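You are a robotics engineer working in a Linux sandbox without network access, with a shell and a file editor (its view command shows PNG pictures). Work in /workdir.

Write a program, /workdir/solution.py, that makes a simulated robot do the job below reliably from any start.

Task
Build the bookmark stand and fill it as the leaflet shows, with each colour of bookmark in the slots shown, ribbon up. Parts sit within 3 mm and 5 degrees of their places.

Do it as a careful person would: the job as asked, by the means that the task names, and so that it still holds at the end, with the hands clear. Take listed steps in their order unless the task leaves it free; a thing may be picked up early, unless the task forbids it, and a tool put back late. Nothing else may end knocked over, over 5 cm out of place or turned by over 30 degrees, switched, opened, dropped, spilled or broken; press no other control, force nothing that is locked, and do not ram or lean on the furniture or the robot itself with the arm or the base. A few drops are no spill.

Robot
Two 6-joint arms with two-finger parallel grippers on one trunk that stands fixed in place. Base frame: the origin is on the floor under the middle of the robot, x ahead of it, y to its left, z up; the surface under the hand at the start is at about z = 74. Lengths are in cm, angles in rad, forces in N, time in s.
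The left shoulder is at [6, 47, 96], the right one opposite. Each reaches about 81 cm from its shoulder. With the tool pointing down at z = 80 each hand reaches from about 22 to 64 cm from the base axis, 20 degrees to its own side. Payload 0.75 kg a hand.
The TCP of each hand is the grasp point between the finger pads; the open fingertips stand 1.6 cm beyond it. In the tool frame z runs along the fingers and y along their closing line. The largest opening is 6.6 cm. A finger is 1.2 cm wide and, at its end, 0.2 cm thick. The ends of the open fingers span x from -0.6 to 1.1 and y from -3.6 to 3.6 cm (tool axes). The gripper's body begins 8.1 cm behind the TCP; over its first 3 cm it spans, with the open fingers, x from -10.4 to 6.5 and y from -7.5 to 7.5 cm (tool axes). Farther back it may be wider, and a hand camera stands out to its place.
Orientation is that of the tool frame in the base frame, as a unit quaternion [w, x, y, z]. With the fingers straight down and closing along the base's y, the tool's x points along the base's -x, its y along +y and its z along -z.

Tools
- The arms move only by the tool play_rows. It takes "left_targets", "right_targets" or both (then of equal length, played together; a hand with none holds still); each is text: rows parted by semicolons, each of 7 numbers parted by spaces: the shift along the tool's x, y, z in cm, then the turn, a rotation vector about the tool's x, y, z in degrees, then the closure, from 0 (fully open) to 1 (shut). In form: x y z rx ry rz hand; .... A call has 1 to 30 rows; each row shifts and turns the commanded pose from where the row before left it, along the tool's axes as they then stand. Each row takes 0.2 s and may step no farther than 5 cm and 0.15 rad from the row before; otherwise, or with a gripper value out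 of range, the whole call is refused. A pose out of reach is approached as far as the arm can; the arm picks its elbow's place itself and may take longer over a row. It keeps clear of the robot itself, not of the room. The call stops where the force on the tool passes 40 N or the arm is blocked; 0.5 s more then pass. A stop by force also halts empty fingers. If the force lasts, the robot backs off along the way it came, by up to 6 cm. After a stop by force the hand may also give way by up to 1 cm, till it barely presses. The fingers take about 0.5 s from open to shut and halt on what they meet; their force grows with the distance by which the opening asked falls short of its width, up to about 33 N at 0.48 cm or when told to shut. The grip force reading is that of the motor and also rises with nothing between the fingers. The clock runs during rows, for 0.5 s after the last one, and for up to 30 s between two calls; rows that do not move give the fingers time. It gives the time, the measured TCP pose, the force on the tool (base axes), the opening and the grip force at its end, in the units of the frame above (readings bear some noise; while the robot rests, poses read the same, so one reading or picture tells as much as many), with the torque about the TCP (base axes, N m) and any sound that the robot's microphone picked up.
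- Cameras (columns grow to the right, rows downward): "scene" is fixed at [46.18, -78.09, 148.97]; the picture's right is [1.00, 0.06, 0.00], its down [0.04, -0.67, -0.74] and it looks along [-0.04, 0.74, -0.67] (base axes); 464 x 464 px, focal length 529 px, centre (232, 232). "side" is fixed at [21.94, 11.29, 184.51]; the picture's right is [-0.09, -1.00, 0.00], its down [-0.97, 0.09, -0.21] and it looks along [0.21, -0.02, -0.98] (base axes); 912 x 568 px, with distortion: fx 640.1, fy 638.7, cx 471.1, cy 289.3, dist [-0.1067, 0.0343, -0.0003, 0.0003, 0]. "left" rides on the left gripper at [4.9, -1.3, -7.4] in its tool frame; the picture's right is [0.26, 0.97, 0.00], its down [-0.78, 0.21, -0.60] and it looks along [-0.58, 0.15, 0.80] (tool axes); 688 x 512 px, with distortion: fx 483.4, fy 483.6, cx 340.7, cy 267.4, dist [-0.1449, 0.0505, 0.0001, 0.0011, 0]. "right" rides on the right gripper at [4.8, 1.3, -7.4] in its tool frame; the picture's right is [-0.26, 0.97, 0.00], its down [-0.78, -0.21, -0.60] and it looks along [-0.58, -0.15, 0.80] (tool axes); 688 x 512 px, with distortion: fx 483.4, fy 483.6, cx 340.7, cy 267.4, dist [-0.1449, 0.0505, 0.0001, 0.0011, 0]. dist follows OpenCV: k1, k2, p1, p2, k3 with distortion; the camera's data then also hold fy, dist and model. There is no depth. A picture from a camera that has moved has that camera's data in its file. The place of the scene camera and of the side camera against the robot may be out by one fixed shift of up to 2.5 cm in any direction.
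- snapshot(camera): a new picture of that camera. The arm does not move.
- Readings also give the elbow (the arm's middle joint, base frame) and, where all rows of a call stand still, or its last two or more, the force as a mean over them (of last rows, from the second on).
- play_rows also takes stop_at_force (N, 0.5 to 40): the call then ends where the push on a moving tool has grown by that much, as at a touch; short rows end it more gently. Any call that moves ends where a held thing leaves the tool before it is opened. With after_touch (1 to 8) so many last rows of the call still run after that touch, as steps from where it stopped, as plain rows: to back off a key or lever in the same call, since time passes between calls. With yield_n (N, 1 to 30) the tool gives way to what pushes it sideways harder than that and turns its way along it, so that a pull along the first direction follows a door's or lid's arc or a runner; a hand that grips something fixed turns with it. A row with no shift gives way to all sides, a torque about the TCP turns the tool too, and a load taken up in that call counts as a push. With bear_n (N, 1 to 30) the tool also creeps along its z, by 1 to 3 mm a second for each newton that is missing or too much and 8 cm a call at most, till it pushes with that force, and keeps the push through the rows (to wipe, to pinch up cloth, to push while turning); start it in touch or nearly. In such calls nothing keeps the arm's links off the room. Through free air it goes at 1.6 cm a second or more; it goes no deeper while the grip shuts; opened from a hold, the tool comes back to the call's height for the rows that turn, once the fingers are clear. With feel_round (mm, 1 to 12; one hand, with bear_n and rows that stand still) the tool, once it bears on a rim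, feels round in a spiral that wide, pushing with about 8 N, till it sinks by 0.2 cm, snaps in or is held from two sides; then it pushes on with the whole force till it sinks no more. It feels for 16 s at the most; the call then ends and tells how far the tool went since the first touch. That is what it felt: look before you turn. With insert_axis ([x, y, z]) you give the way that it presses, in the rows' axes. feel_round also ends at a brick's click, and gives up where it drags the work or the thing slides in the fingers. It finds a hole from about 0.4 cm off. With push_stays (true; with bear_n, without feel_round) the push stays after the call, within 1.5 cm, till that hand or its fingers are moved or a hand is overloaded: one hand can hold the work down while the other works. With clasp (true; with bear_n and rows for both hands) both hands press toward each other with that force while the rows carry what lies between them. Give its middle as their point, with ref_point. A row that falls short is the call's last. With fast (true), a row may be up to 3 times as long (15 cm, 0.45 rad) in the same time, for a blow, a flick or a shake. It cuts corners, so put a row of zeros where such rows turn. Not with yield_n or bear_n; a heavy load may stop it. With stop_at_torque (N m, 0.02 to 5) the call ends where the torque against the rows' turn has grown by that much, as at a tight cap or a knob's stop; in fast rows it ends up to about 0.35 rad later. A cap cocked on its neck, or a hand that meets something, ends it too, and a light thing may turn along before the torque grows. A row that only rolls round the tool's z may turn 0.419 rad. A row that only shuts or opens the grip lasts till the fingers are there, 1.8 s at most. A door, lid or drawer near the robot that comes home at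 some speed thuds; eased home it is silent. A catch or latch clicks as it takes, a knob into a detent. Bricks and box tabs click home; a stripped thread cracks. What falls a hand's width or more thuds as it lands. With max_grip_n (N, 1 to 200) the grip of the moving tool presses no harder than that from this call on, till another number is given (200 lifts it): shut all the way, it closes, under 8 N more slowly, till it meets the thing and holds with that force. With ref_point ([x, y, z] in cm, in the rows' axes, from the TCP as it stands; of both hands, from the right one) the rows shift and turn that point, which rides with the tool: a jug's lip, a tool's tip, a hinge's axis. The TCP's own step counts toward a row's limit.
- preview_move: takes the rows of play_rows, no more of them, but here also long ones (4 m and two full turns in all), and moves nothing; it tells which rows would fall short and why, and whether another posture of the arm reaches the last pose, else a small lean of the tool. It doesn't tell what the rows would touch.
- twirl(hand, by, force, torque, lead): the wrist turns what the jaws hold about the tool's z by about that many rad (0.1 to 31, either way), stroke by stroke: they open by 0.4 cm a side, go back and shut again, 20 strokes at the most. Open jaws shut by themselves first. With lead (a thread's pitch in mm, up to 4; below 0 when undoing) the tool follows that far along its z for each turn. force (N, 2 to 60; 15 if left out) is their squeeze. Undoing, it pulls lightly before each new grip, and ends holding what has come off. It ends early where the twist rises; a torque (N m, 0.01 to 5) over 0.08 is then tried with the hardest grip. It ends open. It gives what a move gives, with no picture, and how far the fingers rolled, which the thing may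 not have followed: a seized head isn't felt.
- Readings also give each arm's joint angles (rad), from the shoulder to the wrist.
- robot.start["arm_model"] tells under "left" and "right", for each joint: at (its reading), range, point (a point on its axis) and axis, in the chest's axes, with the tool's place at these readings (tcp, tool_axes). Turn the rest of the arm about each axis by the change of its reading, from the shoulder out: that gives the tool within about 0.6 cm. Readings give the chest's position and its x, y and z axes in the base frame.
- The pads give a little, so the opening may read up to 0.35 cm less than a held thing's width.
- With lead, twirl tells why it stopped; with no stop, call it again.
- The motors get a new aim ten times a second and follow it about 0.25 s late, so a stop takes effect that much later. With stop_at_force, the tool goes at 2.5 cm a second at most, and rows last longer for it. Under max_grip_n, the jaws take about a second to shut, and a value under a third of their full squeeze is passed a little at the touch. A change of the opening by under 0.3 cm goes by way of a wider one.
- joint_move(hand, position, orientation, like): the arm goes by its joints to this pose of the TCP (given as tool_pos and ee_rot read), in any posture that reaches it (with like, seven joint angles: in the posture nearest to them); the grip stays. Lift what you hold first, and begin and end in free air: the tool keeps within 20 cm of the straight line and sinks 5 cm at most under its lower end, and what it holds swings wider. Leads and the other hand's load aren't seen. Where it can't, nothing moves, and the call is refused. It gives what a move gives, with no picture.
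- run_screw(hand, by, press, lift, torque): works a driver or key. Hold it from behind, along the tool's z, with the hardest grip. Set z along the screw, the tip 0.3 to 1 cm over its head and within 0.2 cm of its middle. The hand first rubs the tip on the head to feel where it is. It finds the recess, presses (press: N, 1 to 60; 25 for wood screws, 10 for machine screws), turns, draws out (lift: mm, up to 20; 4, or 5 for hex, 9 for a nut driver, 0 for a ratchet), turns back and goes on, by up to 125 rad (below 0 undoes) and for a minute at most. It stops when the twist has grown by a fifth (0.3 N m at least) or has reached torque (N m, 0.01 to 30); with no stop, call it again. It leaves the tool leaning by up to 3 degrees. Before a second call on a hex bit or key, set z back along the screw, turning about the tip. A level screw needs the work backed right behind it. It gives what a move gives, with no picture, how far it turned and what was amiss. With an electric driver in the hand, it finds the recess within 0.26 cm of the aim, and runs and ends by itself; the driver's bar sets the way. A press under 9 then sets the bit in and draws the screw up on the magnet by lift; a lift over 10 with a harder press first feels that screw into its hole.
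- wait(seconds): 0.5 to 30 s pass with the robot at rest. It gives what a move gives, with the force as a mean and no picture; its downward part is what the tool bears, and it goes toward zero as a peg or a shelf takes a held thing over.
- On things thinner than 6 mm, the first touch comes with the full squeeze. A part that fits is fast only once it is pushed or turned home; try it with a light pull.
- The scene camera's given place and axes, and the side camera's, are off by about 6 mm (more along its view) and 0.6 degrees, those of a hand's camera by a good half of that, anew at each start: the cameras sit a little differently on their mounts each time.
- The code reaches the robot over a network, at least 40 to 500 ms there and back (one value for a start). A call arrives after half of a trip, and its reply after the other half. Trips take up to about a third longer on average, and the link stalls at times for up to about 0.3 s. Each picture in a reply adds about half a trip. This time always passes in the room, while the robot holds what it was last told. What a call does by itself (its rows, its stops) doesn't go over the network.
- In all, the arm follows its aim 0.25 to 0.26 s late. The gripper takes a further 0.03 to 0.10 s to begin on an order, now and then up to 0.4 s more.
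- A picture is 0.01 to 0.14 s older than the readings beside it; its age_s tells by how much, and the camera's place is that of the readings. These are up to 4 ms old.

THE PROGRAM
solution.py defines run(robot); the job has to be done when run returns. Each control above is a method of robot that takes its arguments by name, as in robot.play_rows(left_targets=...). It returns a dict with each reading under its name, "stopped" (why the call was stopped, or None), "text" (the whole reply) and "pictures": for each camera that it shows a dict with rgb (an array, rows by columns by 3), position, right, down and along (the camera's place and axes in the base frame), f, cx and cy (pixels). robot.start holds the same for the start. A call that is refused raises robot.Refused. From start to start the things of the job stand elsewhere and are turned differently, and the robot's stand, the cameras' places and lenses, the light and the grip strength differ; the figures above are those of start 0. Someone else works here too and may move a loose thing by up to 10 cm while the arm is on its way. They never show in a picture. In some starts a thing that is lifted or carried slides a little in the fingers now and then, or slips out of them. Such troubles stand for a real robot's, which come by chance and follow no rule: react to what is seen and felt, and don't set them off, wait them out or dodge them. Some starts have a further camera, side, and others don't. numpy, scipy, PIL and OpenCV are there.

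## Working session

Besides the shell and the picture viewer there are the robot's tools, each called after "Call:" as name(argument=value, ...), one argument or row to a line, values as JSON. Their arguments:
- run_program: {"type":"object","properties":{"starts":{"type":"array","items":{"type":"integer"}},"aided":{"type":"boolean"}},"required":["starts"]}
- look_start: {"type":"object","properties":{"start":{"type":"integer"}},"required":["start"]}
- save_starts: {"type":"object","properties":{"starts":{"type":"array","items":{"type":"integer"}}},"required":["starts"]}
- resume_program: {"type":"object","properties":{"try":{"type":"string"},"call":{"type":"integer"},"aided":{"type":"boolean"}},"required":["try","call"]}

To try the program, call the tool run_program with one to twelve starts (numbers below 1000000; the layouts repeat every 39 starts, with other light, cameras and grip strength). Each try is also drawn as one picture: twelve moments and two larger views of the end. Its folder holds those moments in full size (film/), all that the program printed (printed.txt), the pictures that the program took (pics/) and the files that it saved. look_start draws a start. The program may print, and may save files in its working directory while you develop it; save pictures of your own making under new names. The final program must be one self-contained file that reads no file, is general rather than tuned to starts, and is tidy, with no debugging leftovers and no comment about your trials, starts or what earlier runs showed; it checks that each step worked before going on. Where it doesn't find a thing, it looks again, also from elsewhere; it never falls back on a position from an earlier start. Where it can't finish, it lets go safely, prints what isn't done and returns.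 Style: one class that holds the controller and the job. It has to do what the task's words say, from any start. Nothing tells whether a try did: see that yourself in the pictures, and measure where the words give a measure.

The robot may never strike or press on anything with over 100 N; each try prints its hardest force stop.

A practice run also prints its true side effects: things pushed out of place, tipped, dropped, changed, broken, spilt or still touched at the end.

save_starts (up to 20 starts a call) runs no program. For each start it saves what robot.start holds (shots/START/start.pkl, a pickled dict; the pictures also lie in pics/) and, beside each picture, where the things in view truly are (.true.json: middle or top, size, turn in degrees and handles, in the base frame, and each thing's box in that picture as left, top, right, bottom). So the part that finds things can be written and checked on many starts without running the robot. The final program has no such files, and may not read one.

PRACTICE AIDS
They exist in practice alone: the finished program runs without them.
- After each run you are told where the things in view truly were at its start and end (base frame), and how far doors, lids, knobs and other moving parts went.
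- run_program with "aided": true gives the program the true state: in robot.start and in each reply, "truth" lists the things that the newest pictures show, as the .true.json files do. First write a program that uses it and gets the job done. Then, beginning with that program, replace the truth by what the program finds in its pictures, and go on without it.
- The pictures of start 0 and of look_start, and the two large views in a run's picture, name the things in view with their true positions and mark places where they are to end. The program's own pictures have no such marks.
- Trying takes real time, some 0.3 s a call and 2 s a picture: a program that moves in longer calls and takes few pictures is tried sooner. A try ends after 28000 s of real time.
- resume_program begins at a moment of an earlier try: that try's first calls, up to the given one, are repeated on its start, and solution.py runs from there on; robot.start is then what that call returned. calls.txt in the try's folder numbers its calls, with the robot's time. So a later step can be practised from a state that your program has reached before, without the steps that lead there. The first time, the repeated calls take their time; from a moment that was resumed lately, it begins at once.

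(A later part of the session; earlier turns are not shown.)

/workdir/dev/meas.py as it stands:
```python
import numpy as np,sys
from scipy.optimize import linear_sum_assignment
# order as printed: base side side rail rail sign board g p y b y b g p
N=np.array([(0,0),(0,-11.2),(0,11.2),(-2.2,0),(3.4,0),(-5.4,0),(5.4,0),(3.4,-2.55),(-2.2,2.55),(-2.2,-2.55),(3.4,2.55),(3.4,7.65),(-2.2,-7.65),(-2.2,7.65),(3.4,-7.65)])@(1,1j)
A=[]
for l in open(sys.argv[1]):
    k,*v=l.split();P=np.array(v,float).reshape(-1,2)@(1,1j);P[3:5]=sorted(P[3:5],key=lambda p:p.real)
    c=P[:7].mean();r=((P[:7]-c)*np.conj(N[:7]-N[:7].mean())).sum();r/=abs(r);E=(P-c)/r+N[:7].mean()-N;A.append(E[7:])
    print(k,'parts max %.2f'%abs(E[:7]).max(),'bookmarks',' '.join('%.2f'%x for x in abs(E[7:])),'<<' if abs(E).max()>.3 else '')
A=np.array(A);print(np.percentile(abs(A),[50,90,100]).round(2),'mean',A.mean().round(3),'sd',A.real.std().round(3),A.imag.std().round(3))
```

```bash
cd /workdir/dev; sed -n 274,303p job.py; cat end047.txt; OMP_NUM_THREADS=1 python3 meas.py end047.txt; cat d22.py; cat d26.py; cat lg; cat hook.py; cat build.py; ls ../runs/047_start176; df -h /workdir | tail -1
```

```text
    def confirm(self, eye, step):
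        """Checks that a part sits in its place, from more sides if in doubt."""
        seen = False
        for view in self.views_of(eye, step):
            if self.sees(view, step.part, 4 * SETTLING):
                seen = True
                self.note("PLACED", step.label, inv(step.pose) @ self.relative(step.part, "base"))
                if self.sits(step):
                    tilt = self.tilt_of(step) if step.part in BOOKMARKS else np.eye(4)
                    self.add(step.part, "base", step.pose @ tilt, SEATED)
                    step.done = True
                    return
            self.loosen(step.part, SETTLING)
        if not seen or step.kind == "rail" and np.abs(self.misfit(step)).max() > 2:
            self.lose(step.part)
        raise Trouble(f"the {step.label} does not sit in its place")

    def misfit(self, step):
        """How far the leading points of a step's part are from their places."""
        points = leading_points(step.part)
        place = step.slant @ step.pose if self.nodes[step.part].parent in HANDS else step.pose
        return apply(inv(place) @ self.relative(step.part, "base"), points) - points

    def sits(self, step):
        """Whether a part is in its place. A bookmark's foot cannot be seen there, but its slot leaves it no play."""
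        misfit = norm(self.misfit(step) * ((0.6, 0.6, 1) if step.part in BOOKMARKS else 1), axis=1).max()
        return misfit < 0.3 and abs(self.lean_of(step)) < 8

    def take_part(self, hand, step):
173 30.7 3.7 29.6 -7.4 31.7 14.9 34.0 3.5 28.5 4.0 25.3 4.3 36.0 3.3 34.0 1.0 28.8 6.6 28.0 1.6 34.1 6.1 34.6 11.1 27.6 -3.6 29.2 11.7 33.4 -4.1
174 28.8 4.0 29.1 -7.2 28.6 15.2 26.7 4.0 32.3 4.0 23.4 3.9 34.2 4.1 32.1 1.5 26.4 6.5 26.5 1.4 32.4 6.5 31.9 11.6 26.6 -3.6 26.4 11.6 32.4 -3.6
175 29.6 4.5 29.2 -6.7 30.1 15.7 27.5 4.6 33.0 4.3 24.2 4.7 35.0 4.2 32.9 1.8 27.6 7.1 27.6 2.1 33.1 6.8 33.6 11.9 27.2 -3.0 27.7 12.3 32.6 -3.4
176 29.3 3.9 29.6 -7.3 29.1 15.1 32.7 4.1 27.2 3.8 23.9 3.8 34.7 4.0 33.0 1.6 27.3 6.3 27.0 1.2 32.7 6.7 32.7 11.7 27.6 -3.9 27.0 11.5 32.7 -3.5
177 29.4 4.0 29.0 -7.2 29.9 15.2 32.9 3.9 27.3 4.1 24.0 4.2 34.8 3.8 32.6 1.3 27.6 6.6 27.0 1.6 33.2 6.3 33.2 11.5 26.8 -3.6 27.4 11.8 32.4 -3.8
178 30.2 4.2 30.7 -7.0 29.7 15.4 33.6 4.4 28.0 4.1 24.8 3.9 35.6 4.4 33.9 1.8 27.7 6.7 28.2 1.7 33.2 7.0 33.1 11.9 28.5 -3.4 27.8 11.8 33.9 -3.2
179 28.9 3.8 28.7 -7.4 29.1 15.0 26.7 3.9 32.3 3.8 23.5 3.9 34.3 3.7 32.1 1.2 26.6 6.5 26.5 1.3 32.3 6.4 32.2 11.5 26.6 -3.8 26.6 11.5 32.3 -3.9
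180 29.0 3.7 29.2 -7.5 28.7 14.9 32.4 3.8 26.8 3.7 23.6 3.6 34.4 3.8 32.6 1.2 26.6 6.3 27.0 1.1 32.2 6.2 32.1 11.5 27.2 -3.9 26.4 11.4 32.3 -3.9
181 29.5 4.1 29.9 -7.1 29.1 15.3 32.9 4.2 27.3 4.0 24.1 3.9 34.8 4.3 32.8 1.7 27.0 6.5 27.5 1.4 32.8 6.8 32.6 11.8 27.8 -3.6 27.2 11.7 33.1 -3.5
182 29.3 3.9 29.7 -7.3 28.9 15.1 32.7 4.1 27.2 3.9 23.9 3.7 34.7 4.2 32.8 1.6 26.8 6.3 27.2 1.4 32.8 6.6 32.2 11.6 27.2 -3.8 26.9 11.5 32.8 -3.6
183 29.3 4.3 29.6 -6.9 28.9 15.5 27.0 4.2 32.6 4.4 23.8 4.1 34.6 4.5 32.8 1.8 27.2 6.8 27.0 1.6 32.7 7.0 32.6 12.0 27.3 -3.5 26.6 11.9 32.9 -3.3
184 29.5 4.0 29.4 -7.2 29.7 15.2 33.0 4.0 27.3 4.1 24.1 4.1 34.9 4.0 32.9 1.4 27.2 6.7 27.1 1.5 33.0 6.6 32.8 11.7 27.0 -3.5 27.3 11.8 32.9 -3.6
173 parts max 0.08 bookmarks 0.21 0.13 0.28 0.21 0.16 0.16 0.11 0.09 
174 parts max 0.09 bookmarks 0.20 0.19 0.20 0.24 0.22 0.22 0.09 0.02 
175 parts max 0.08 bookmarks 0.02 0.07 0.29 0.09 0.27 0.12 0.10 0.14 
176 parts max 0.11 bookmarks 0.27 0.25 0.22 0.16 0.16 0.31 0.05 0.26 <<
177 parts max 0.07 bookmarks 0.14 0.26 0.15 0.29 0.06 0.15 0.16 0.14 
178 parts max 0.05 bookmarks 0.19 0.20 0.18 0.30 0.17 0.21 0.16 0.11 <<
179 parts max 0.04 bookmarks 0.15 0.17 0.16 0.10 0.25 0.04 0.24 0.14 
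180 parts max 0.05 bookmarks 0.16 0.16 0.16 0.19 0.14 0.26 0.24 0.25 
181 parts max 0.08 bookmarks 0.18 0.21 0.14 0.04 0.06 0.24 0.19 0.09 
182 parts max 0.10 bookmarks 0.08 0.24 0.10 0.18 0.25 0.21 0.07 0.20 
183 parts max 0.07 bookmarks 0.11 0.25 0.13 0.16 0.23 0.08 0.18 0.06 
184 parts max 0.07 bookmarks 0.04 0.19 0.20 0.07 0.23 0.25 0.16 0.09 
[0.16 0.26 0.31] mean (-0.025+0.014j) sd 0.163 0.075
from rep import *
allo=[]
for k in sys.argv[1:]:
  for d in sorted(glob.glob('/workdir/runs/%s_*'%k)):
    r=os.path.basename(d).replace('_start','_');N=nums(r);T={}
    t=[pickle.load(open(d+'/st/%04d.pkl'%n,'rb'))[3] for n in N[-2:]]
    if not t[-1]: continue
    if k==sys.argv[1] and not allo: print(t[-1][0],[x for x in t[-1] if x['name'].endswith(' bookmark')][0])
    b=[x for x in t[-1]+t[0] if x['name'].endswith('base')][0];B=inv(flat(*b['centre'][:2],74,wrap(b['yaw']+90,180)-90))
    S=np.array([x['centre'] for x in t[-1] if 'side' in x['name']])
    if len(S)==2:
        v=S[0]-S[1];B=inv(flat(*b['centre'][:2],74,wrap(np.degrees(np.arctan2(v[1],v[0]))+90,180)-90))
    row=[]
    for st in leaflet_steps()[6:]:
        c=apply(st.pose,(0,0,7.7));x=min([x for x in t[-1]+t[0] if x['name'].endswith(' bookmark')],key=lambda x:norm(apply(B,x['centre'])-c));e=apply(B,x['centre'])-c
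        row.append('%s%.2f(%+.2f %+.2f t%s)'%('*' if norm(e)>.3 else ' ',norm(e),e[0],e[1],x['tilt']));allo.append([*e,x['tilt']])
    print(r,' '.join(row))
allo=np.array(allo);print(np.percentile(norm(allo[:,:3],axis=1),[50,75,90,97,100]),(norm(allo[:,:3],axis=1)>.3).mean(),allo.mean(0),allo.std(0))
"""estimated vs true offsets of the bookmarks' middles at the end"""
from rep import *
A=[];P=[]
for k in sys.argv[1:]:
  for d in sorted(glob.glob('/workdir/runs/%s_*'%k)):
    r=os.path.basename(d).replace('_start','_');N=nums(r)
    t=[pickle.load(open(d+'/st/%04d.pkl'%n,'rb'))[3] for n in N[-2:]]
    if not t[-1]: continue
    f=max(glob.glob(d+'/st/step*.state'),key=lambda f:int(f.split('step')[-1][:-6]));s=Rep.__new__(Rep);restore(s,pickle.load(open(f,'rb')))
    if not all(x.done for x in s.steps): continue
    b=[x for x in t[-1]+t[0] if x['name'].endswith('base')][0];yaws=[wrap(b['yaw']+90,180)-90]
    S=np.array([x['centre'] for x in t[-1] if 'side' in x['name']])
    if len(S)==2: v=S[0]-S[1];yaws+=[wrap(np.degrees(np.arctan2(v[1],v[0]))+90,180)-90]*2
    B=inv(flat(*b['centre'][:2],74,np.mean(yaws)));row=[]
    for st in s.steps[6:]:
        c=apply(st.pose,(0,0,7.7));x=min([x for x in t[-1]+t[0] if x['name'].endswith(' bookmark')],key=lambda x:norm(apply(B,x['centre'])-c));e=apply(B,x['centre'])-c
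        g=apply(s.relative(st.part,'base'),(0,0,7.7))-c;row.append([*e[:2],*g[:3],s.lean_of(st),x['tilt']])
    A.append(row)
    P.append([np.r_[(s.relative(st.part,'base')-st.pose)[:3,3]] for st in s.steps[:6]])
    if os.environ.get('V'): print(r,' '.join('%.2f/%.2f'%(norm(a[:2]),norm(a[2:4])) for a in row))
A=np.array(A);D=A[...,2:4]-A[...,:2]
print('n',len(A),'true mean',A[...,:2].mean((0,1)),'sd',A[...,:2].std((0,1)),'est mean',A[...,2:5].mean((0,1)),'sd',A[...,2:5].std((0,1)))
np.set_printoptions(precision=3)
print('resid mean',D.mean((0,1)),'sd',D.std((0,1)),'within run',(D-D.mean(1,keepdims=True)).std((0,1))*(8/7)**.5,'between',D.mean(1).std(0))
print('by slot x',D[...,0].mean(0),'\n        y',D[...,1].mean(0))
print('slope',[np.polyfit(A[...,2+i].ravel(),A[...,i].ravel(),1) for i in (0,1)])
for n,E in (('true',norm(A[...,:2],axis=2)),('est',norm(A[...,2:4],axis=2))): print(n,np.percentile(E,[50,75,90,97,100]),'>.3',(E>.3).mean(),'>.25',(E>.25).mean(),'runs',(E>.3).any(1).mean())
P=np.array(P);print('parts mean\n',P.mean(0).T,'\nsd\n',P.std(0).T,'\nmax',np.abs(P).max((0,1)))
print('per run resid y',D[...,1].mean(1));print('parts mean y   ',P[...,1].mean(1));print('corr',np.corrcoef(D[...,1].mean(1),P[...,1].mean(1))[0,1],np.polyfit(P[...,1].mean(1),D[...,1].mean(1),1))
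print('corr x',np.corrcoef(D[...,0].mean(1),P[...,0].mean(1))[0,1],np.polyfit(P[...,0].mean(1),D[...,0].mean(1),1))
R=D.mean(1)
for n,ref in (('base',0*P[:,0,:2]),('mean6',P[...,:2].mean(1)),('median6',np.median(P[...,:2],1)),('rails',P[:,2:4,:2].mean(1)),('sides+rails',P[:,:4,:2].mean(1))):
    E=R-ref;print('%12s'%n,'mean',E.mean(0),'sd',E.std(0),'max',np.abs(E).max(0))
print([t.label for t in s.steps[:6]]);print(P[-2])
#!/bin/bash
# lg RUN_START [grep-args] : log without SEE/cand lines
d=$(ls -d /workdir/runs/${1/_/_start} | tail -1); shift
grep -v " SEE \| cand \| colour \|stops so far\|File \|self\.\|Traceback\|raise \|^  *[~^]" $d/log.txt | tr -s ' ' | sed 's/\[ /[/g; s/ \]/]/g; s/\b0\.\([0-9]\)/.\1/g; s/|[0-9]*|//' | grep "${@:-.}" | cut -c1-260
#---
import pickle as _pk, time as _time, traceback as _tb, copy as _copy, os as _os
np.set_printoptions(linewidth=220, suppress=True, precision=2, legacy='1.25')
_TN = {'rack': ('wood parts board', 1.9), 'holder': ('bookmark holder', 1.6), 'base': ('stand base', .7), 'side': ('stepped side', 2.3),
       'rail': ('slotted rail', 1.1), 'sign': ('pink sign', 2), 'back': ('back board', 2.8), 'bookmark': (' bookmark', 7.7)}
_DEG = np.array([1, 1, 1, 57.3, 57.3, 57.3])
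class Tap:
    def __init__(s, robot):
        s.r = robot; s.start = robot.start; s.Refused = robot.Refused; s.n = 0; s.truth = robot.start.get('truth'); s.f = open('log.txt', 'w', buffering=1); s.clock = 0; s.t0 = _time.time()
    def log(s, *a): print('%d|%.0f|' % (s.n, s.clock), *a, file=s.f)
    def snapshot(s, camera):
        r = s.r.snapshot(camera=camera); s.n += 1; s.pic = r['pictures'][camera]; s.truth = r.get('truth'); return r
    def __getattr__(s, k):
        def call(**kw):
            r = getattr(s.r, k)(**kw); s.n += 1; s.clock = r.get('clock', s.clock)
            extra = [l for l in r['text'].split('\n') if not l.startswith(('left_', 'right_', 'chest', 'clock', 'left joints', 'right joints'))]
            if extra or r.get('stopped'): s.log('TEXT', extra or r.get('stopped'))
            return r
        return call
class Dev(BookmarkStand):
    def __init__(s, robot):
        s.depth = 0; _os.makedirs('st', exist_ok=True); super().__init__(Tap(robot))
    def note(s, *a):
        if isinstance(a[0], str) and a[0] == 'STEP': _pk.dump(s.state(), open('st/step%d.state' % s.robot.n, 'wb'))
        if isinstance(a[0], str) and a[0] == 'cand':
            f = a[4]; a = (a[0], a[1], '%.2f' % a[2], a[3][:2, 3], '%.0f' % yaw_of(a[3]), f and 'e%.2f c%.2f sh%.2f su%.1f' % (f.edges, f.colour, f.share, f.surprise))
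        s.robot.log(*[round(float(x), 3) if isinstance(x, float) else untwist(x) * _DEG if isinstance(x, np.ndarray) and x.shape == (4, 4) else x for x in a])
    def state(s):
        d = {k: v for k, v in vars(s).items() if k not in ('robot', 'nodes', 'arms', 'reading')}
        d['reading'] = {k: v for k, v in s.reading.items() if k not in ('pictures', 'truth')}
        d['nodes'] = {n: Record(**{**vars(v), 'shape': v.shape and v.shape.colour, 'roll': v.shape and v.shape.roll}) for n, v in s.nodes.items()}
        d['arms'] = {h: Record(**{**vars(a), 'view': Record(cast=a.view.cast)}) for h, a in s.arms.items()}
        return d
    def snap(s, hand):
        d = _pk.dumps(s.state()); v = super().snap(hand); p = dict(s.robot.pic); p['rgb'] = cv2.imencode('.png', p['rgb'], [cv2.IMWRITE_PNG_COMPRESSION, 1])[1]
        _pk.dump((hand, d, p, s.robot.truth), open('st/%04d.pkl' % s.robot.n, 'wb')); return v
    def play(s, hand, commands, **kw):
        a = s.arms[hand]; rec = dict(n=s.robot.n, hand=hand, q0=a.angles.copy(), c0=inverse(a.links, a.command), c=inverse(a.links, np.array(commands)), way=a.way.copy(), learnt=a.learnt.copy(), held=s.held(hand), by=[f.name for f in _tb.extract_stack(limit=5)][:-1])
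        try: return super().play(hand, commands, **kw)
        finally:
            rec.update(q1=a.angles.copy(), F=s.reading[hand + '_contact_force'], o=s.reading[hand + '_opening']); _pk.dump(rec, open('moves.pkl', 'ab'))
    def finish(s): s.build(); s.persist(s.retire); s.note('DONE', [t.label for t in s.steps if not t.done])
    def true(s, n):
        key, dz = _TN[n.split()[0]]; T = s.where(n); c = apply(T, (0, 0, dz))
        t = [x for x in s.robot.truth or [] if x['name'].endswith(key)]
        if not t: return ''
        x = min(t, key=lambda x: norm(c - x['centre'])); e = c - x['centre']
        return '(%.1f %.1f %.1f y%.0f t%d/%.0f)' % (*e, wrap(yaw_of(T) - x['yaw'], 180), x['tilt'], np.degrees(np.arccos(min(1, T[2, 2]))))
    def update(s, view, names=None):
        v = super().update(view, names)
        s.robot.log('SEE', view.camera[0], '; '.join('%s%s %.2f/%.2f/%.2f/%.0f/%.1f%s' % ('' if f.good else '!', n.replace('bookmark ', 'bm'), f.edges, f.weakest, f.colour, f.amount, f.surprise, s.true(n)) for n, f in v.fits.items() if not names or n in names))
        return v
def run(robot):
    try:
        if robot.start.get('clock', 9) > 1:
            d = _pk.load(open(open('/workdir/dev/resume.txt').read().strip(), 'rb'))
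            s = Dev.__new__(Dev); st = _pk.load(open('/workdir/shots/0/start.pkl', 'rb')); s0 = BookmarkStand(Record(start=st)); vars(s).update(vars(s0)); vars(s).update(d); s.robot = Tap(robot); _os.makedirs('st', exist_ok=True)
            for n, v in s.nodes.items():
                if v.shape: v.shape = Record(**{**vars(s0.nodes[n].shape), 'colour': v.shape})
            s.steps = [Record(**{**vars(a), "part": b.part, "pose": b.pose, "done": b.done}) for a, b in zip(leaflet_steps(), s.steps)]
            s.finish()
        else:
            s = Dev(robot); s.work()
    except Exception: s.robot.log(_tb.format_exc()); print(_tb.format_exc()[-150:])
    s.robot.log('END real %.0f cpu %.0f' % (_time.time() - s.robot.t0, _time.process_time()))
"""build.py [tail.py]  -> dev/sol.py (library) and solution.py (= library + tail); 'final' strips dev lines"""
import sys,os,re
D='/workdir/dev/'
s=open(D+'geo.py').read()
for f in ['parts','arm','vis','core','plan','find','job']:
    if os.path.exists(D+f+'.py'):
        t=open(D+f+'.py').read().split('#---\n',1)[1]
        s+=t if t.startswith('\n') else '\n\n'+t
open(D+'sol.py','w').write(s)
if sys.argv[1:]==['final']:
    s=''.join(l for l in s.splitlines(True) if '#DEV' not in l and 'self.note(' not in l)
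    s=re.sub(r'\n\n\n(    \S)',r'\n\n\1',s)
    open('/workdir/solution.py','w').write(s)
elif sys.argv[1:]:
    open('/workdir/solution.py','w').write(s+''.join('\n\n'+open(D+f).read().split('#---\n',1)[-1] for f in ['hook.py']+[a for a in sys.argv[1:] if a!='dev']))
calls.txt
film
film.png
pics
printed.txt
solution.py
/dev/vda        252G   33G   49G  41% /
```

```bash
cd /workdir/dev; cat core.py
```

```text
from vis import *
from arm import *
#---
# ---------------------------------------------------------------- the robot and its job

HANDS = ("left", "right")
OTHER = {"left": "right", "right": "left"}
HOME = {"left": frame((27, 42, 108), facing(-10)), "right": frame((27, -42, 108), facing(10))}
RAILS = ("rail 1", "rail 2")
BOOKMARKS = tuple(f"bookmark {number}" for number in range(1, 9))
PALETTE = ("green", "pink", "yellow", "blue")
LIGHT_GRIP, FULL_GRIP = 3, 200
WORKPLACE = flat(29, 4, TABLE, -90)  # where both arms reach all of the stand
SPHERE = Rotation.create_group("O").apply((0.36, 0.36, 0.86))

# Doubts about poses, as covariances.
JOINT_DOUBT = np.diag(np.radians([1.2, 0.6, 0.8, 3, 2, 3.3]) ** 2)  # the motors' readings
SLOP = spread(0.08, 0.08, 0.08, 0.2, 0.2, 0.2)  # the part of an arm's error that changes with its posture
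JITTER = spread(0.012, 0.012, 0.012, 0.08, 0.08, 0.08)  # the fit of one shape to a picture
ROUGH = spread(0.1, 0.1, 0.1, 0.4, 0.4, 0.4)  # the fit of a group of shapes
FLATNESS = spread(0.01, 0.01, 0.02, 0.05, 0.05, 0.05)  # a thing that lies on the table
NUDGE = spread(0.12, 0.12, 0.001, 0.002, 0.002, 0.5)  # how far a touch slides it
SETTLING = spread(0.1, 0.1, 0.12, 2.0, 0.6, 0.5)  # a part that has just been let go
SEATED = spread(0.04, 0.04, 0.02, 2.0, 0.1, 0.2)  # a part in its place
SWAY = spread(0.005, 0.02, 0.005, 2.0, 0.05, 0.2)  # how far a bookmark tips in its slot


class Trouble(Exception):
    """A step did not work."""


class BookmarkStand:
    """Controls both arms, keeps one joint estimate of arms, cameras and parts, and does the job."""

    def __init__(self, robot):
        self.robot = robot
        self.reading = robot.start
        self.rng = np.random.default_rng(0)
        self.nodes, self.doubt = {}, np.zeros((0, 0))
        self.links = {hand: arm_links(robot.start, hand) for hand in HANDS}
        self.arms, self.steps, self.misses = {}, leaflet_steps(), []
        self.votes = np.zeros((len(BOOKMARKS), len(PALETTE)))
        for hand in HANDS:
            links, tool = self.links[hand], self.read_tool(hand)
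            picture = robot.start["pictures"].get(hand) or robot.snapshot(camera=hand)["pictures"][hand]
            self.arms[hand] = Record(links=links, angles=inverse(links, tool), offsets=np.zeros(6), command=tool,
                                     opening=WIDEST, learnt=np.zeros((2, 6)), way=np.zeros(6), in_step=False,
                                     grasp=None, mount=inv(tool) @ camera_pose(picture), view=develop(picture, None))
            self.add(hand + " shoulder", None, frame(links.shoulder), spread(0.4, 0.4, 0.3, 0.15, 0.15, 0.1))
            self.add(hand + " joints", hand + " shoulder", np.eye(4), JOINT_DOUBT)
            self.add(hand + " flange", hand + " joints", np.eye(4), spread(0.15, 0.1, 0.15, 0.3, 0.3, 0.3))
            self.add(hand, hand + " flange", np.eye(4), SLOP)
            self.add(hand + " camera", hand, self.arms[hand].mount, spread(0.3, 0.3, 0.5, 0.3, 0.3, 0.4))
            self.pose_joints(hand)
            self.absorb(self.sensitivity(hand), np.diag([4.0, 4, 4, 0, 0, 0]), JITTER)
        self.lay_out_kit()

    def note(self, *items):  #DEV
        pass  #DEV

    # ------------------------------------------------------------ the estimate

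    def add(self, name, parent, pose, doubt, body=None):
        """Enters a frame with its pose on its parent, or starts its estimate anew."""
        if name not in self.nodes:
            block = slice(len(self.doubt), len(self.doubt) + 6)
            self.nodes[name] = Record(block=block, gain=np.eye(6), shape=None, tumbled=False)
            self.doubt = np.pad(self.doubt, (0, 6))
        node = self.nodes[name]
        node.parent, node.pose, node.shape, node.lost = parent, pose, body or node.shape, False
        self.doubt[node.block] = self.doubt[:, node.block] = 0
        self.doubt[node.block, node.block] = doubt

    def where(self, name):
        if name is None:
            return np.eye(4)
        return self.where(self.nodes[name].parent) @ self.nodes[name].pose

    def relative(self, name, origin):
        return inv(self.where(origin)) @ self.where(name)

    def sensitivity(self, name, origin=None):
        """How errors of the whole estimate move a frame against another, in its own axes."""
        if name is None:
            return np.zeros((6, len(self.doubt)))
        node = self.nodes[name]
        rows = adjoint(inv(node.pose)) @ self.sensitivity(node.parent)
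        rows[:, node.block] += node.gain
        return rows if origin is None else rows - adjoint(self.relative(origin, name)) @ self.sensitivity(origin)

    def doubt_of(self, name, origin=None):
        rows = self.sensitivity(name, origin)
        return rows @ self.doubt @ rows.T

    def loosen(self, name, doubt):
        block = self.nodes[name].block
        self.doubt[block, block] += doubt

    def attach(self, name, parent, doubt):
        """Lets a thing ride on another frame from where it is now."""
        node = self.nodes[name]
        change = np.eye(len(self.doubt))
        change[node.block] = self.sensitivity(name, parent)
        node.pose, node.parent = self.relative(name, parent), parent
        self.doubt = change @ self.doubt @ change.T
        self.loosen(name, doubt)

    def pose_joints(self, hand):
        arm, node = self.arms[hand], self.nodes[hand + " joints"]
        tool, node.gain, _ = forward(arm.links, arm.angles + arm.offsets)
        node.pose = frame(-arm.links.shoulder) @ tool

    def set_angles(self, hand, tool):
        """Takes in a read pose; the part of the arm's error that depends on posture fades with the way gone."""
        arm, node = self.arms[hand], self.nodes[hand]
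        kept = np.exp(-separation(forward(arm.links, arm.angles)[0], tool) / 40)
        arm.angles = inverse(arm.links, tool)
        node.pose = twist(kept * untwist(node.pose))
        self.doubt[node.block] *= kept
        self.doubt[:, node.block] *= kept
        self.loosen(hand, (1 - kept ** 2) * SLOP)
        self.pose_joints(hand)

    def absorb(self, rows, information, noise):
        cross = self.doubt @ rows.T
        self.doubt -= cross @ information @ inv(np.eye(6) + (rows @ cross + noise) @ information) @ cross.T
        self.doubt = (self.doubt + self.doubt.T) / 2

    def correct(self, name, origin, pose, information, noise):
        """Kalman update from the fitted pose of one frame on another."""
        rows, prior = self.sensitivity(name, origin), self.doubt_of(name, origin)
        expected = self.relative(name, origin)
        goal = expected @ twist(prior @ inv(prior + noise) @ untwist(inv(expected) @ pose))
        for _ in range(2):
            miss = untwist(inv(self.relative(name, origin)) @ goal)
            change = self.doubt @ rows.T @ np.linalg.solve(prior + 0.01 * noise, miss)
            for key, node in self.nodes.items():
                if key.endswith("joints"):
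                    self.arms[key.split()[0]].offsets += change[node.block]
                    self.pose_joints(key.split()[0])
                else:
                    node.pose = node.pose @ twist(change[node.block])
        self.absorb(self.sensitivity(name, origin), information, noise)

    def lose(self, name):
        """Notes that a part has fallen; it is to be sought on the table below."""
        node, pose = self.nodes[name], self.where(name)
        lying = tipped(node.shape, 0 if name in RAILS else 90)
        self.add(name, None, flat(*pose[:2, 3], TABLE, yaw_of(pose)) @ lying, ROUGH)
        node.lost, node.tumbled = True, name in RAILS

    def known(self, name):
        return name is None or not self.nodes[name].lost and self.known(self.nodes[name].parent)

    def things(self):
        return [name for name, node in self.nodes.items() if node.shape and self.known(name)]

    def family(self, name):
        """A thing and all that rides on it."""
        return [name] + [member for child, node in self.nodes.items() if node.parent == name and not node.lost
                         for member in self.family(child)]

    def held(self, hand):
        return next((name for name in self.things() if self.nodes[name].parent == hand), None)

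    # ------------------------------------------------------------ seeing

    def snap(self, hand):
        """A new picture from a hand, with both grippers masked out."""
        arm = self.arms[hand]
        picture = self.robot.snapshot(camera=hand)["pictures"][hand]
        self.set_angles(hand, camera_pose(picture) @ inv(arm.mount))
        view = arm.view = develop(picture, arm.view.cast)
        view.camera, view.fits = hand + " camera", {}
        for owner in HANDS:
            for side in (-1, 1):
                corners = finger_corners(self.reading[owner + "_opening"], side)
                corners = [*corners, *(1.7 * corners[4:] - 0.7 * corners[:4])]
                paint(view.covered, view, apply(self.relative(owner, view.camera), corners))
        other = OTHER[hand]
        balls = hand_balls(other, self.reading[other + "_opening"])
        centres, radii = arm_balls(self.links[other], self.where(other)[None], balls)
        for centre, radius in zip(apply(inv(self.where(view.camera)), centres[0, 6:]), radii[6:]):
            paint(view.covered, view, centre + 0.85 * radius * SPHERE)
        view.covered = cv2.dilate(view.covered, np.ones((9, 9)))
        return view

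    def scene(self, view, without=()):
        return [(self.nodes[name].shape, self.relative(name, view.camera))
                for name in self.things() if name not in without]

    def try_fit(self, view, name, slack=JITTER, together=False, start=None):
        names = self.family(name) if together else [name]
        members = [(self.nodes[member].shape, self.relative(member, name)) for member in names]
        fit = fit_edges(view, members, self.relative(name, view.camera) if start is None else start,
                        self.doubt_of(name, view.camera) + slack, self.scene(view, names), self.rng)
        if fit:
            fit.faint = self.nodes[name].shape.colour == "white"
            washed_out = not together and fit.edges > 0.6 and fit.colour > 0.08  # by sunlight or shadow
            fit.good = (fit.edges > (0.36 if fit.faint else 0.48) and (fit.colour > 0.3 or washed_out)
                        and fit.surprise < 6)
        return fit

    def update(self, view, names=None):
        """Fits the things in a picture one by one, the best known and best seen first."""
        scene, seen = self.scene(view), {}
        for name in names or self.things():
            pose = self.relative(name, view.camera)
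            edges = visible_edges(view, self.nodes[name].shape, pose, scene)
            edge_on = name in BOOKMARKS and abs(inv(pose)[1, 3]) < 0.17 * norm(inv(pose)[:3, 3] - (0, 0, 7))
            if edges.weight.sum() > 6 and not edge_on:
                slopes = np.hstack([edges.gradient, np.cross(edges.points, edges.gradient)]) @ adjoint(pose)
                seen[name] = (edges.weight.sum(), slopes.T @ slopes / len(slopes))

        def blur(name):
            return np.sqrt((self.doubt_of(name, view.camera) * seen[name][1]).sum())

        def outline(name):
            return sum(seen[member][0] for member in self.family(name) if member in seen)

        while seen:
            name = max(seen, key=lambda name: outline(name) / (3 + blur(name)))
            if blur(name) > 4 and len(self.family(name)) > 1:
                fit = self.try_fit(view, name, ROUGH, together=True)
                if fit and fit.good and fit.amount > 2 * blur(name):
                    self.correct(name, view.camera, fit.pose, fit.information, ROUGH)
            fit = self.try_fit(view, name) if seen[name][0] > min(1.5 * blur(name), 30) else None
            if fit:
                view.fits[name] = fit
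                if blur(name) > 4 and fit.amount * (fit.edges - 0.45) < min(blur(name), 15):
                    fit.good = False  # a wide search finds so many edges by chance
                if fit.good:
                    buried = outline(name) > 12 * seen[name][0]  # what little shows lies in its load's shadow
                    self.correct(name, view.camera, fit.pose, fit.information, ROUGH if buried else JITTER)
            del seen[name]
        return view

    def calibrate_camera(self, hand, view):
        """Finds where the camera sits on its hand from the outline of the open fingers."""
        bare = Record(**{**vars(view), "covered": 0 * view.covered})
        fits = [fit_edges(bare, [(fingers_shape(), np.eye(4))], self.relative(hand, view.camera),
                          self.doubt_of(hand, view.camera) + JITTER, [], self.rng) for _ in range(4)]
        fit = max(filter(None, fits), key=lambda fit: fit.edges, default=None)
        if fit is None or fit.edges < 0.8:
            return False
        self.correct(hand, view.camera, fit.pose, fit.information / 4, JITTER)
        return True

    # ------------------------------------------------------------ moving

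    def read_tool(self, hand):
        waist, shoulder, _, elbow, roll, pitch, spin = self.reading[hand + "_joint angles"]
        sign = self.links[hand].mirror
        angles = (sign * waist, shoulder, elbow - np.pi / 2, sign * roll, pitch, sign * spin)
        return forward(self.links[hand], angles)[0]

    def as_read(self, hand, poses):
        """The joint angles that will be read when the tool truly is at these poses."""
        arm = self.arms[hand]
        ideal = frame(arm.links.shoulder) @ inv(self.where(hand + " shoulder")) @ poses
        return inverse(arm.links, ideal @ self.relative(hand + " joints", hand)) - arm.offsets

    def play(self, hand, commands, **options):
        """Sends commanded poses as rows; tells whether they all ran."""
        arm = self.arms[hand]
        rows = []
        for command in commands:
            step = untwist(inv(arm.command) @ command)
            count = int(max(norm(step[:3]) / 4.8, norm(step[3:]) / 0.145)) + 1
            for index in range(count):
                shift = twist(-step * index / count)[:3, :3] @ step[:3] / count
                rows.append([*shift, *np.degrees(step[3:] / count), 1 - arm.opening / WIDEST])
            arm.command = command
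        for first in range(0, len(rows), 30):
            text = "; ".join(" ".join(f"{value:.4f}" for value in row) for row in rows[first:first + 30])
            self.reading = self.robot.play_rows(**{hand + "_targets": text}, **options)
            self.set_angles(hand, self.read_tool(hand))
            done = not self.reading["stopped"] and "out of reach" not in self.reading["text"]
            if not done:
                arm.command, arm.in_step = self.read_tool(hand), False
            self.check_hold(hand)
            if not done:
                break
        return done

    def check_hold(self, hand):
        """Notices a part that has left the fingers. Over the place it came from or goes to, it has fallen in there."""
        name, arm = self.held(hand), self.arms[hand]
        if name and not arm.opening and (self.reading[hand + "_opening"] < 0.1
                                         or "left the tool" in (self.reading["stopped"] or "")):
            self.note("DROP", name, self.where(name), self.reading[hand + "_opening"], self.reading["text"][-200:])
            for parent, pose in arm.grasp.places:
                if parent and norm((self.relative(name, parent) - pose)[:3, 3] * (1, 1, 0.15)) < 0.7:
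                    self.add(name, parent, pose, 4 * SETTLING)
                    break
            else:
                self.lose(name)
            raise Trouble(f"the {name} slipped out of the fingers")

    def renew_command(self, hand):
        """Rows only give steps, so after a call that fell short the aim is set outright. Needs free air."""
        arm = self.arms[hand]
        aim = forward(arm.links, arm.angles + joint_play(arm.links, arm.angles)[0])[0]
        try:
            self.reading = self.robot.joint_move(
                hand=hand, position=aim[:3, 3].tolist(), like=list(self.reading[hand + "_joint angles"]),
                orientation=np.roll(Rotation.from_matrix(aim[:3, :3]).as_quat(), 1).tolist())
        except self.robot.Refused:
            return
        self.set_angles(hand, self.read_tool(hand))
        arm.command, arm.in_step, arm.learnt = aim, not self.reading["stopped"], np.zeros((2, 6))

    def follow(self, hand, poses, learn=True, hold=1, **options):
        """Runs through true tool poses, each joint's aim leading it by its sag and friction."""
        arm = self.arms[hand]
        turning = start = arm.angles
        spare = inverse(arm.links, arm.command) - start - joint_play(arm.links, start)[0]
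        way, commands = np.zeros(6), []
        for angles in self.as_read(hand, np.array(poses)):
            moved = np.abs(angles - turning) > 6e-4
            way, turning = np.where(moved, np.sign(angles - turning), way), np.where(moved, angles, turning)
            sag, friction = joint_play(arm.links, angles)
            lead = np.where(way == 0, spare, way * friction + np.where(way > 0, *arm.learnt))
            commands.append(forward(arm.links, turning + sag + lead)[0])
        done = self.play(hand, commands + commands[-1:] * hold, **options)
        arm.way = np.where(way == 0, arm.way, way) * done
        if done and learn:
            short = np.clip(turning - arm.angles, -0.015, 0.015) * np.abs(way)
            arm.learnt = np.clip(arm.learnt + short * (0.4 + 0.15 * np.array([way, -way])), -0.04, 0.04)
        return done

    def move(self, hand, *goals, speed=3.0, **options):
        """Moves along straight legs at so many cm a row."""
        poses = [self.where(hand)]
        for goal in goals:
            poses += list(between(poses[-1], goal, eased(separation(poses[-1], goal), speed)))
        return self.follow(hand, poses[1:], **options)

    def miss(self, hand, goal, points):
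        """How far from their places some points that ride on the tool are, if the tool is to be at a goal."""
        return norm((apply(self.where(hand), points) - apply(goal, points)) * (1, 1, 0.5), axis=-1).max()

    def settle(self, hand, goal, points, tolerance=0.1):
        """Edges each joint the rest of the way; one that has to turn back first crosses its dead band."""
        arm = self.arms[hand]
        wanted = self.as_read(hand, goal)
        for _ in range(3):
            if self.miss(hand, goal, points) < tolerance:
                return True
            short, jacobian = wanted - arm.angles, forward(arm.links, wanted)[1]
            lever = norm(jacobian[:3].T[:, None] + np.cross(jacobian[3:].T[:, None], points), axis=2).max(1)
            way = np.sign(short) * (np.abs(short) * lever > 0.5 * tolerance)
            lead = np.abs(way) * (0.8 * short + 0.7 * (way - arm.way) * joint_play(arm.links, wanted)[1])
            arm.way = np.where(way == 0, arm.way, way)
            if not self.play(hand, [forward(arm.links, inverse(arm.links, arm.command) + lead)[0]] * 2):
                break
        return self.miss(hand, goal, points) < tolerance

    def grip(self, hand, opening, **options):
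        """Opens or shuts the fingers, each joint's aim amid its dead band so that the arm stays put."""
        arm = self.arms[hand]
        arm.opening, arm.way = opening, np.zeros(6)
        rest = arm.angles + joint_play(arm.links, arm.angles)[0] + arm.learnt.mean(0)
        self.play(hand, [forward(arm.links, rest)[0]] * 3, **options)
        return self.reading[hand + "_opening"]
```

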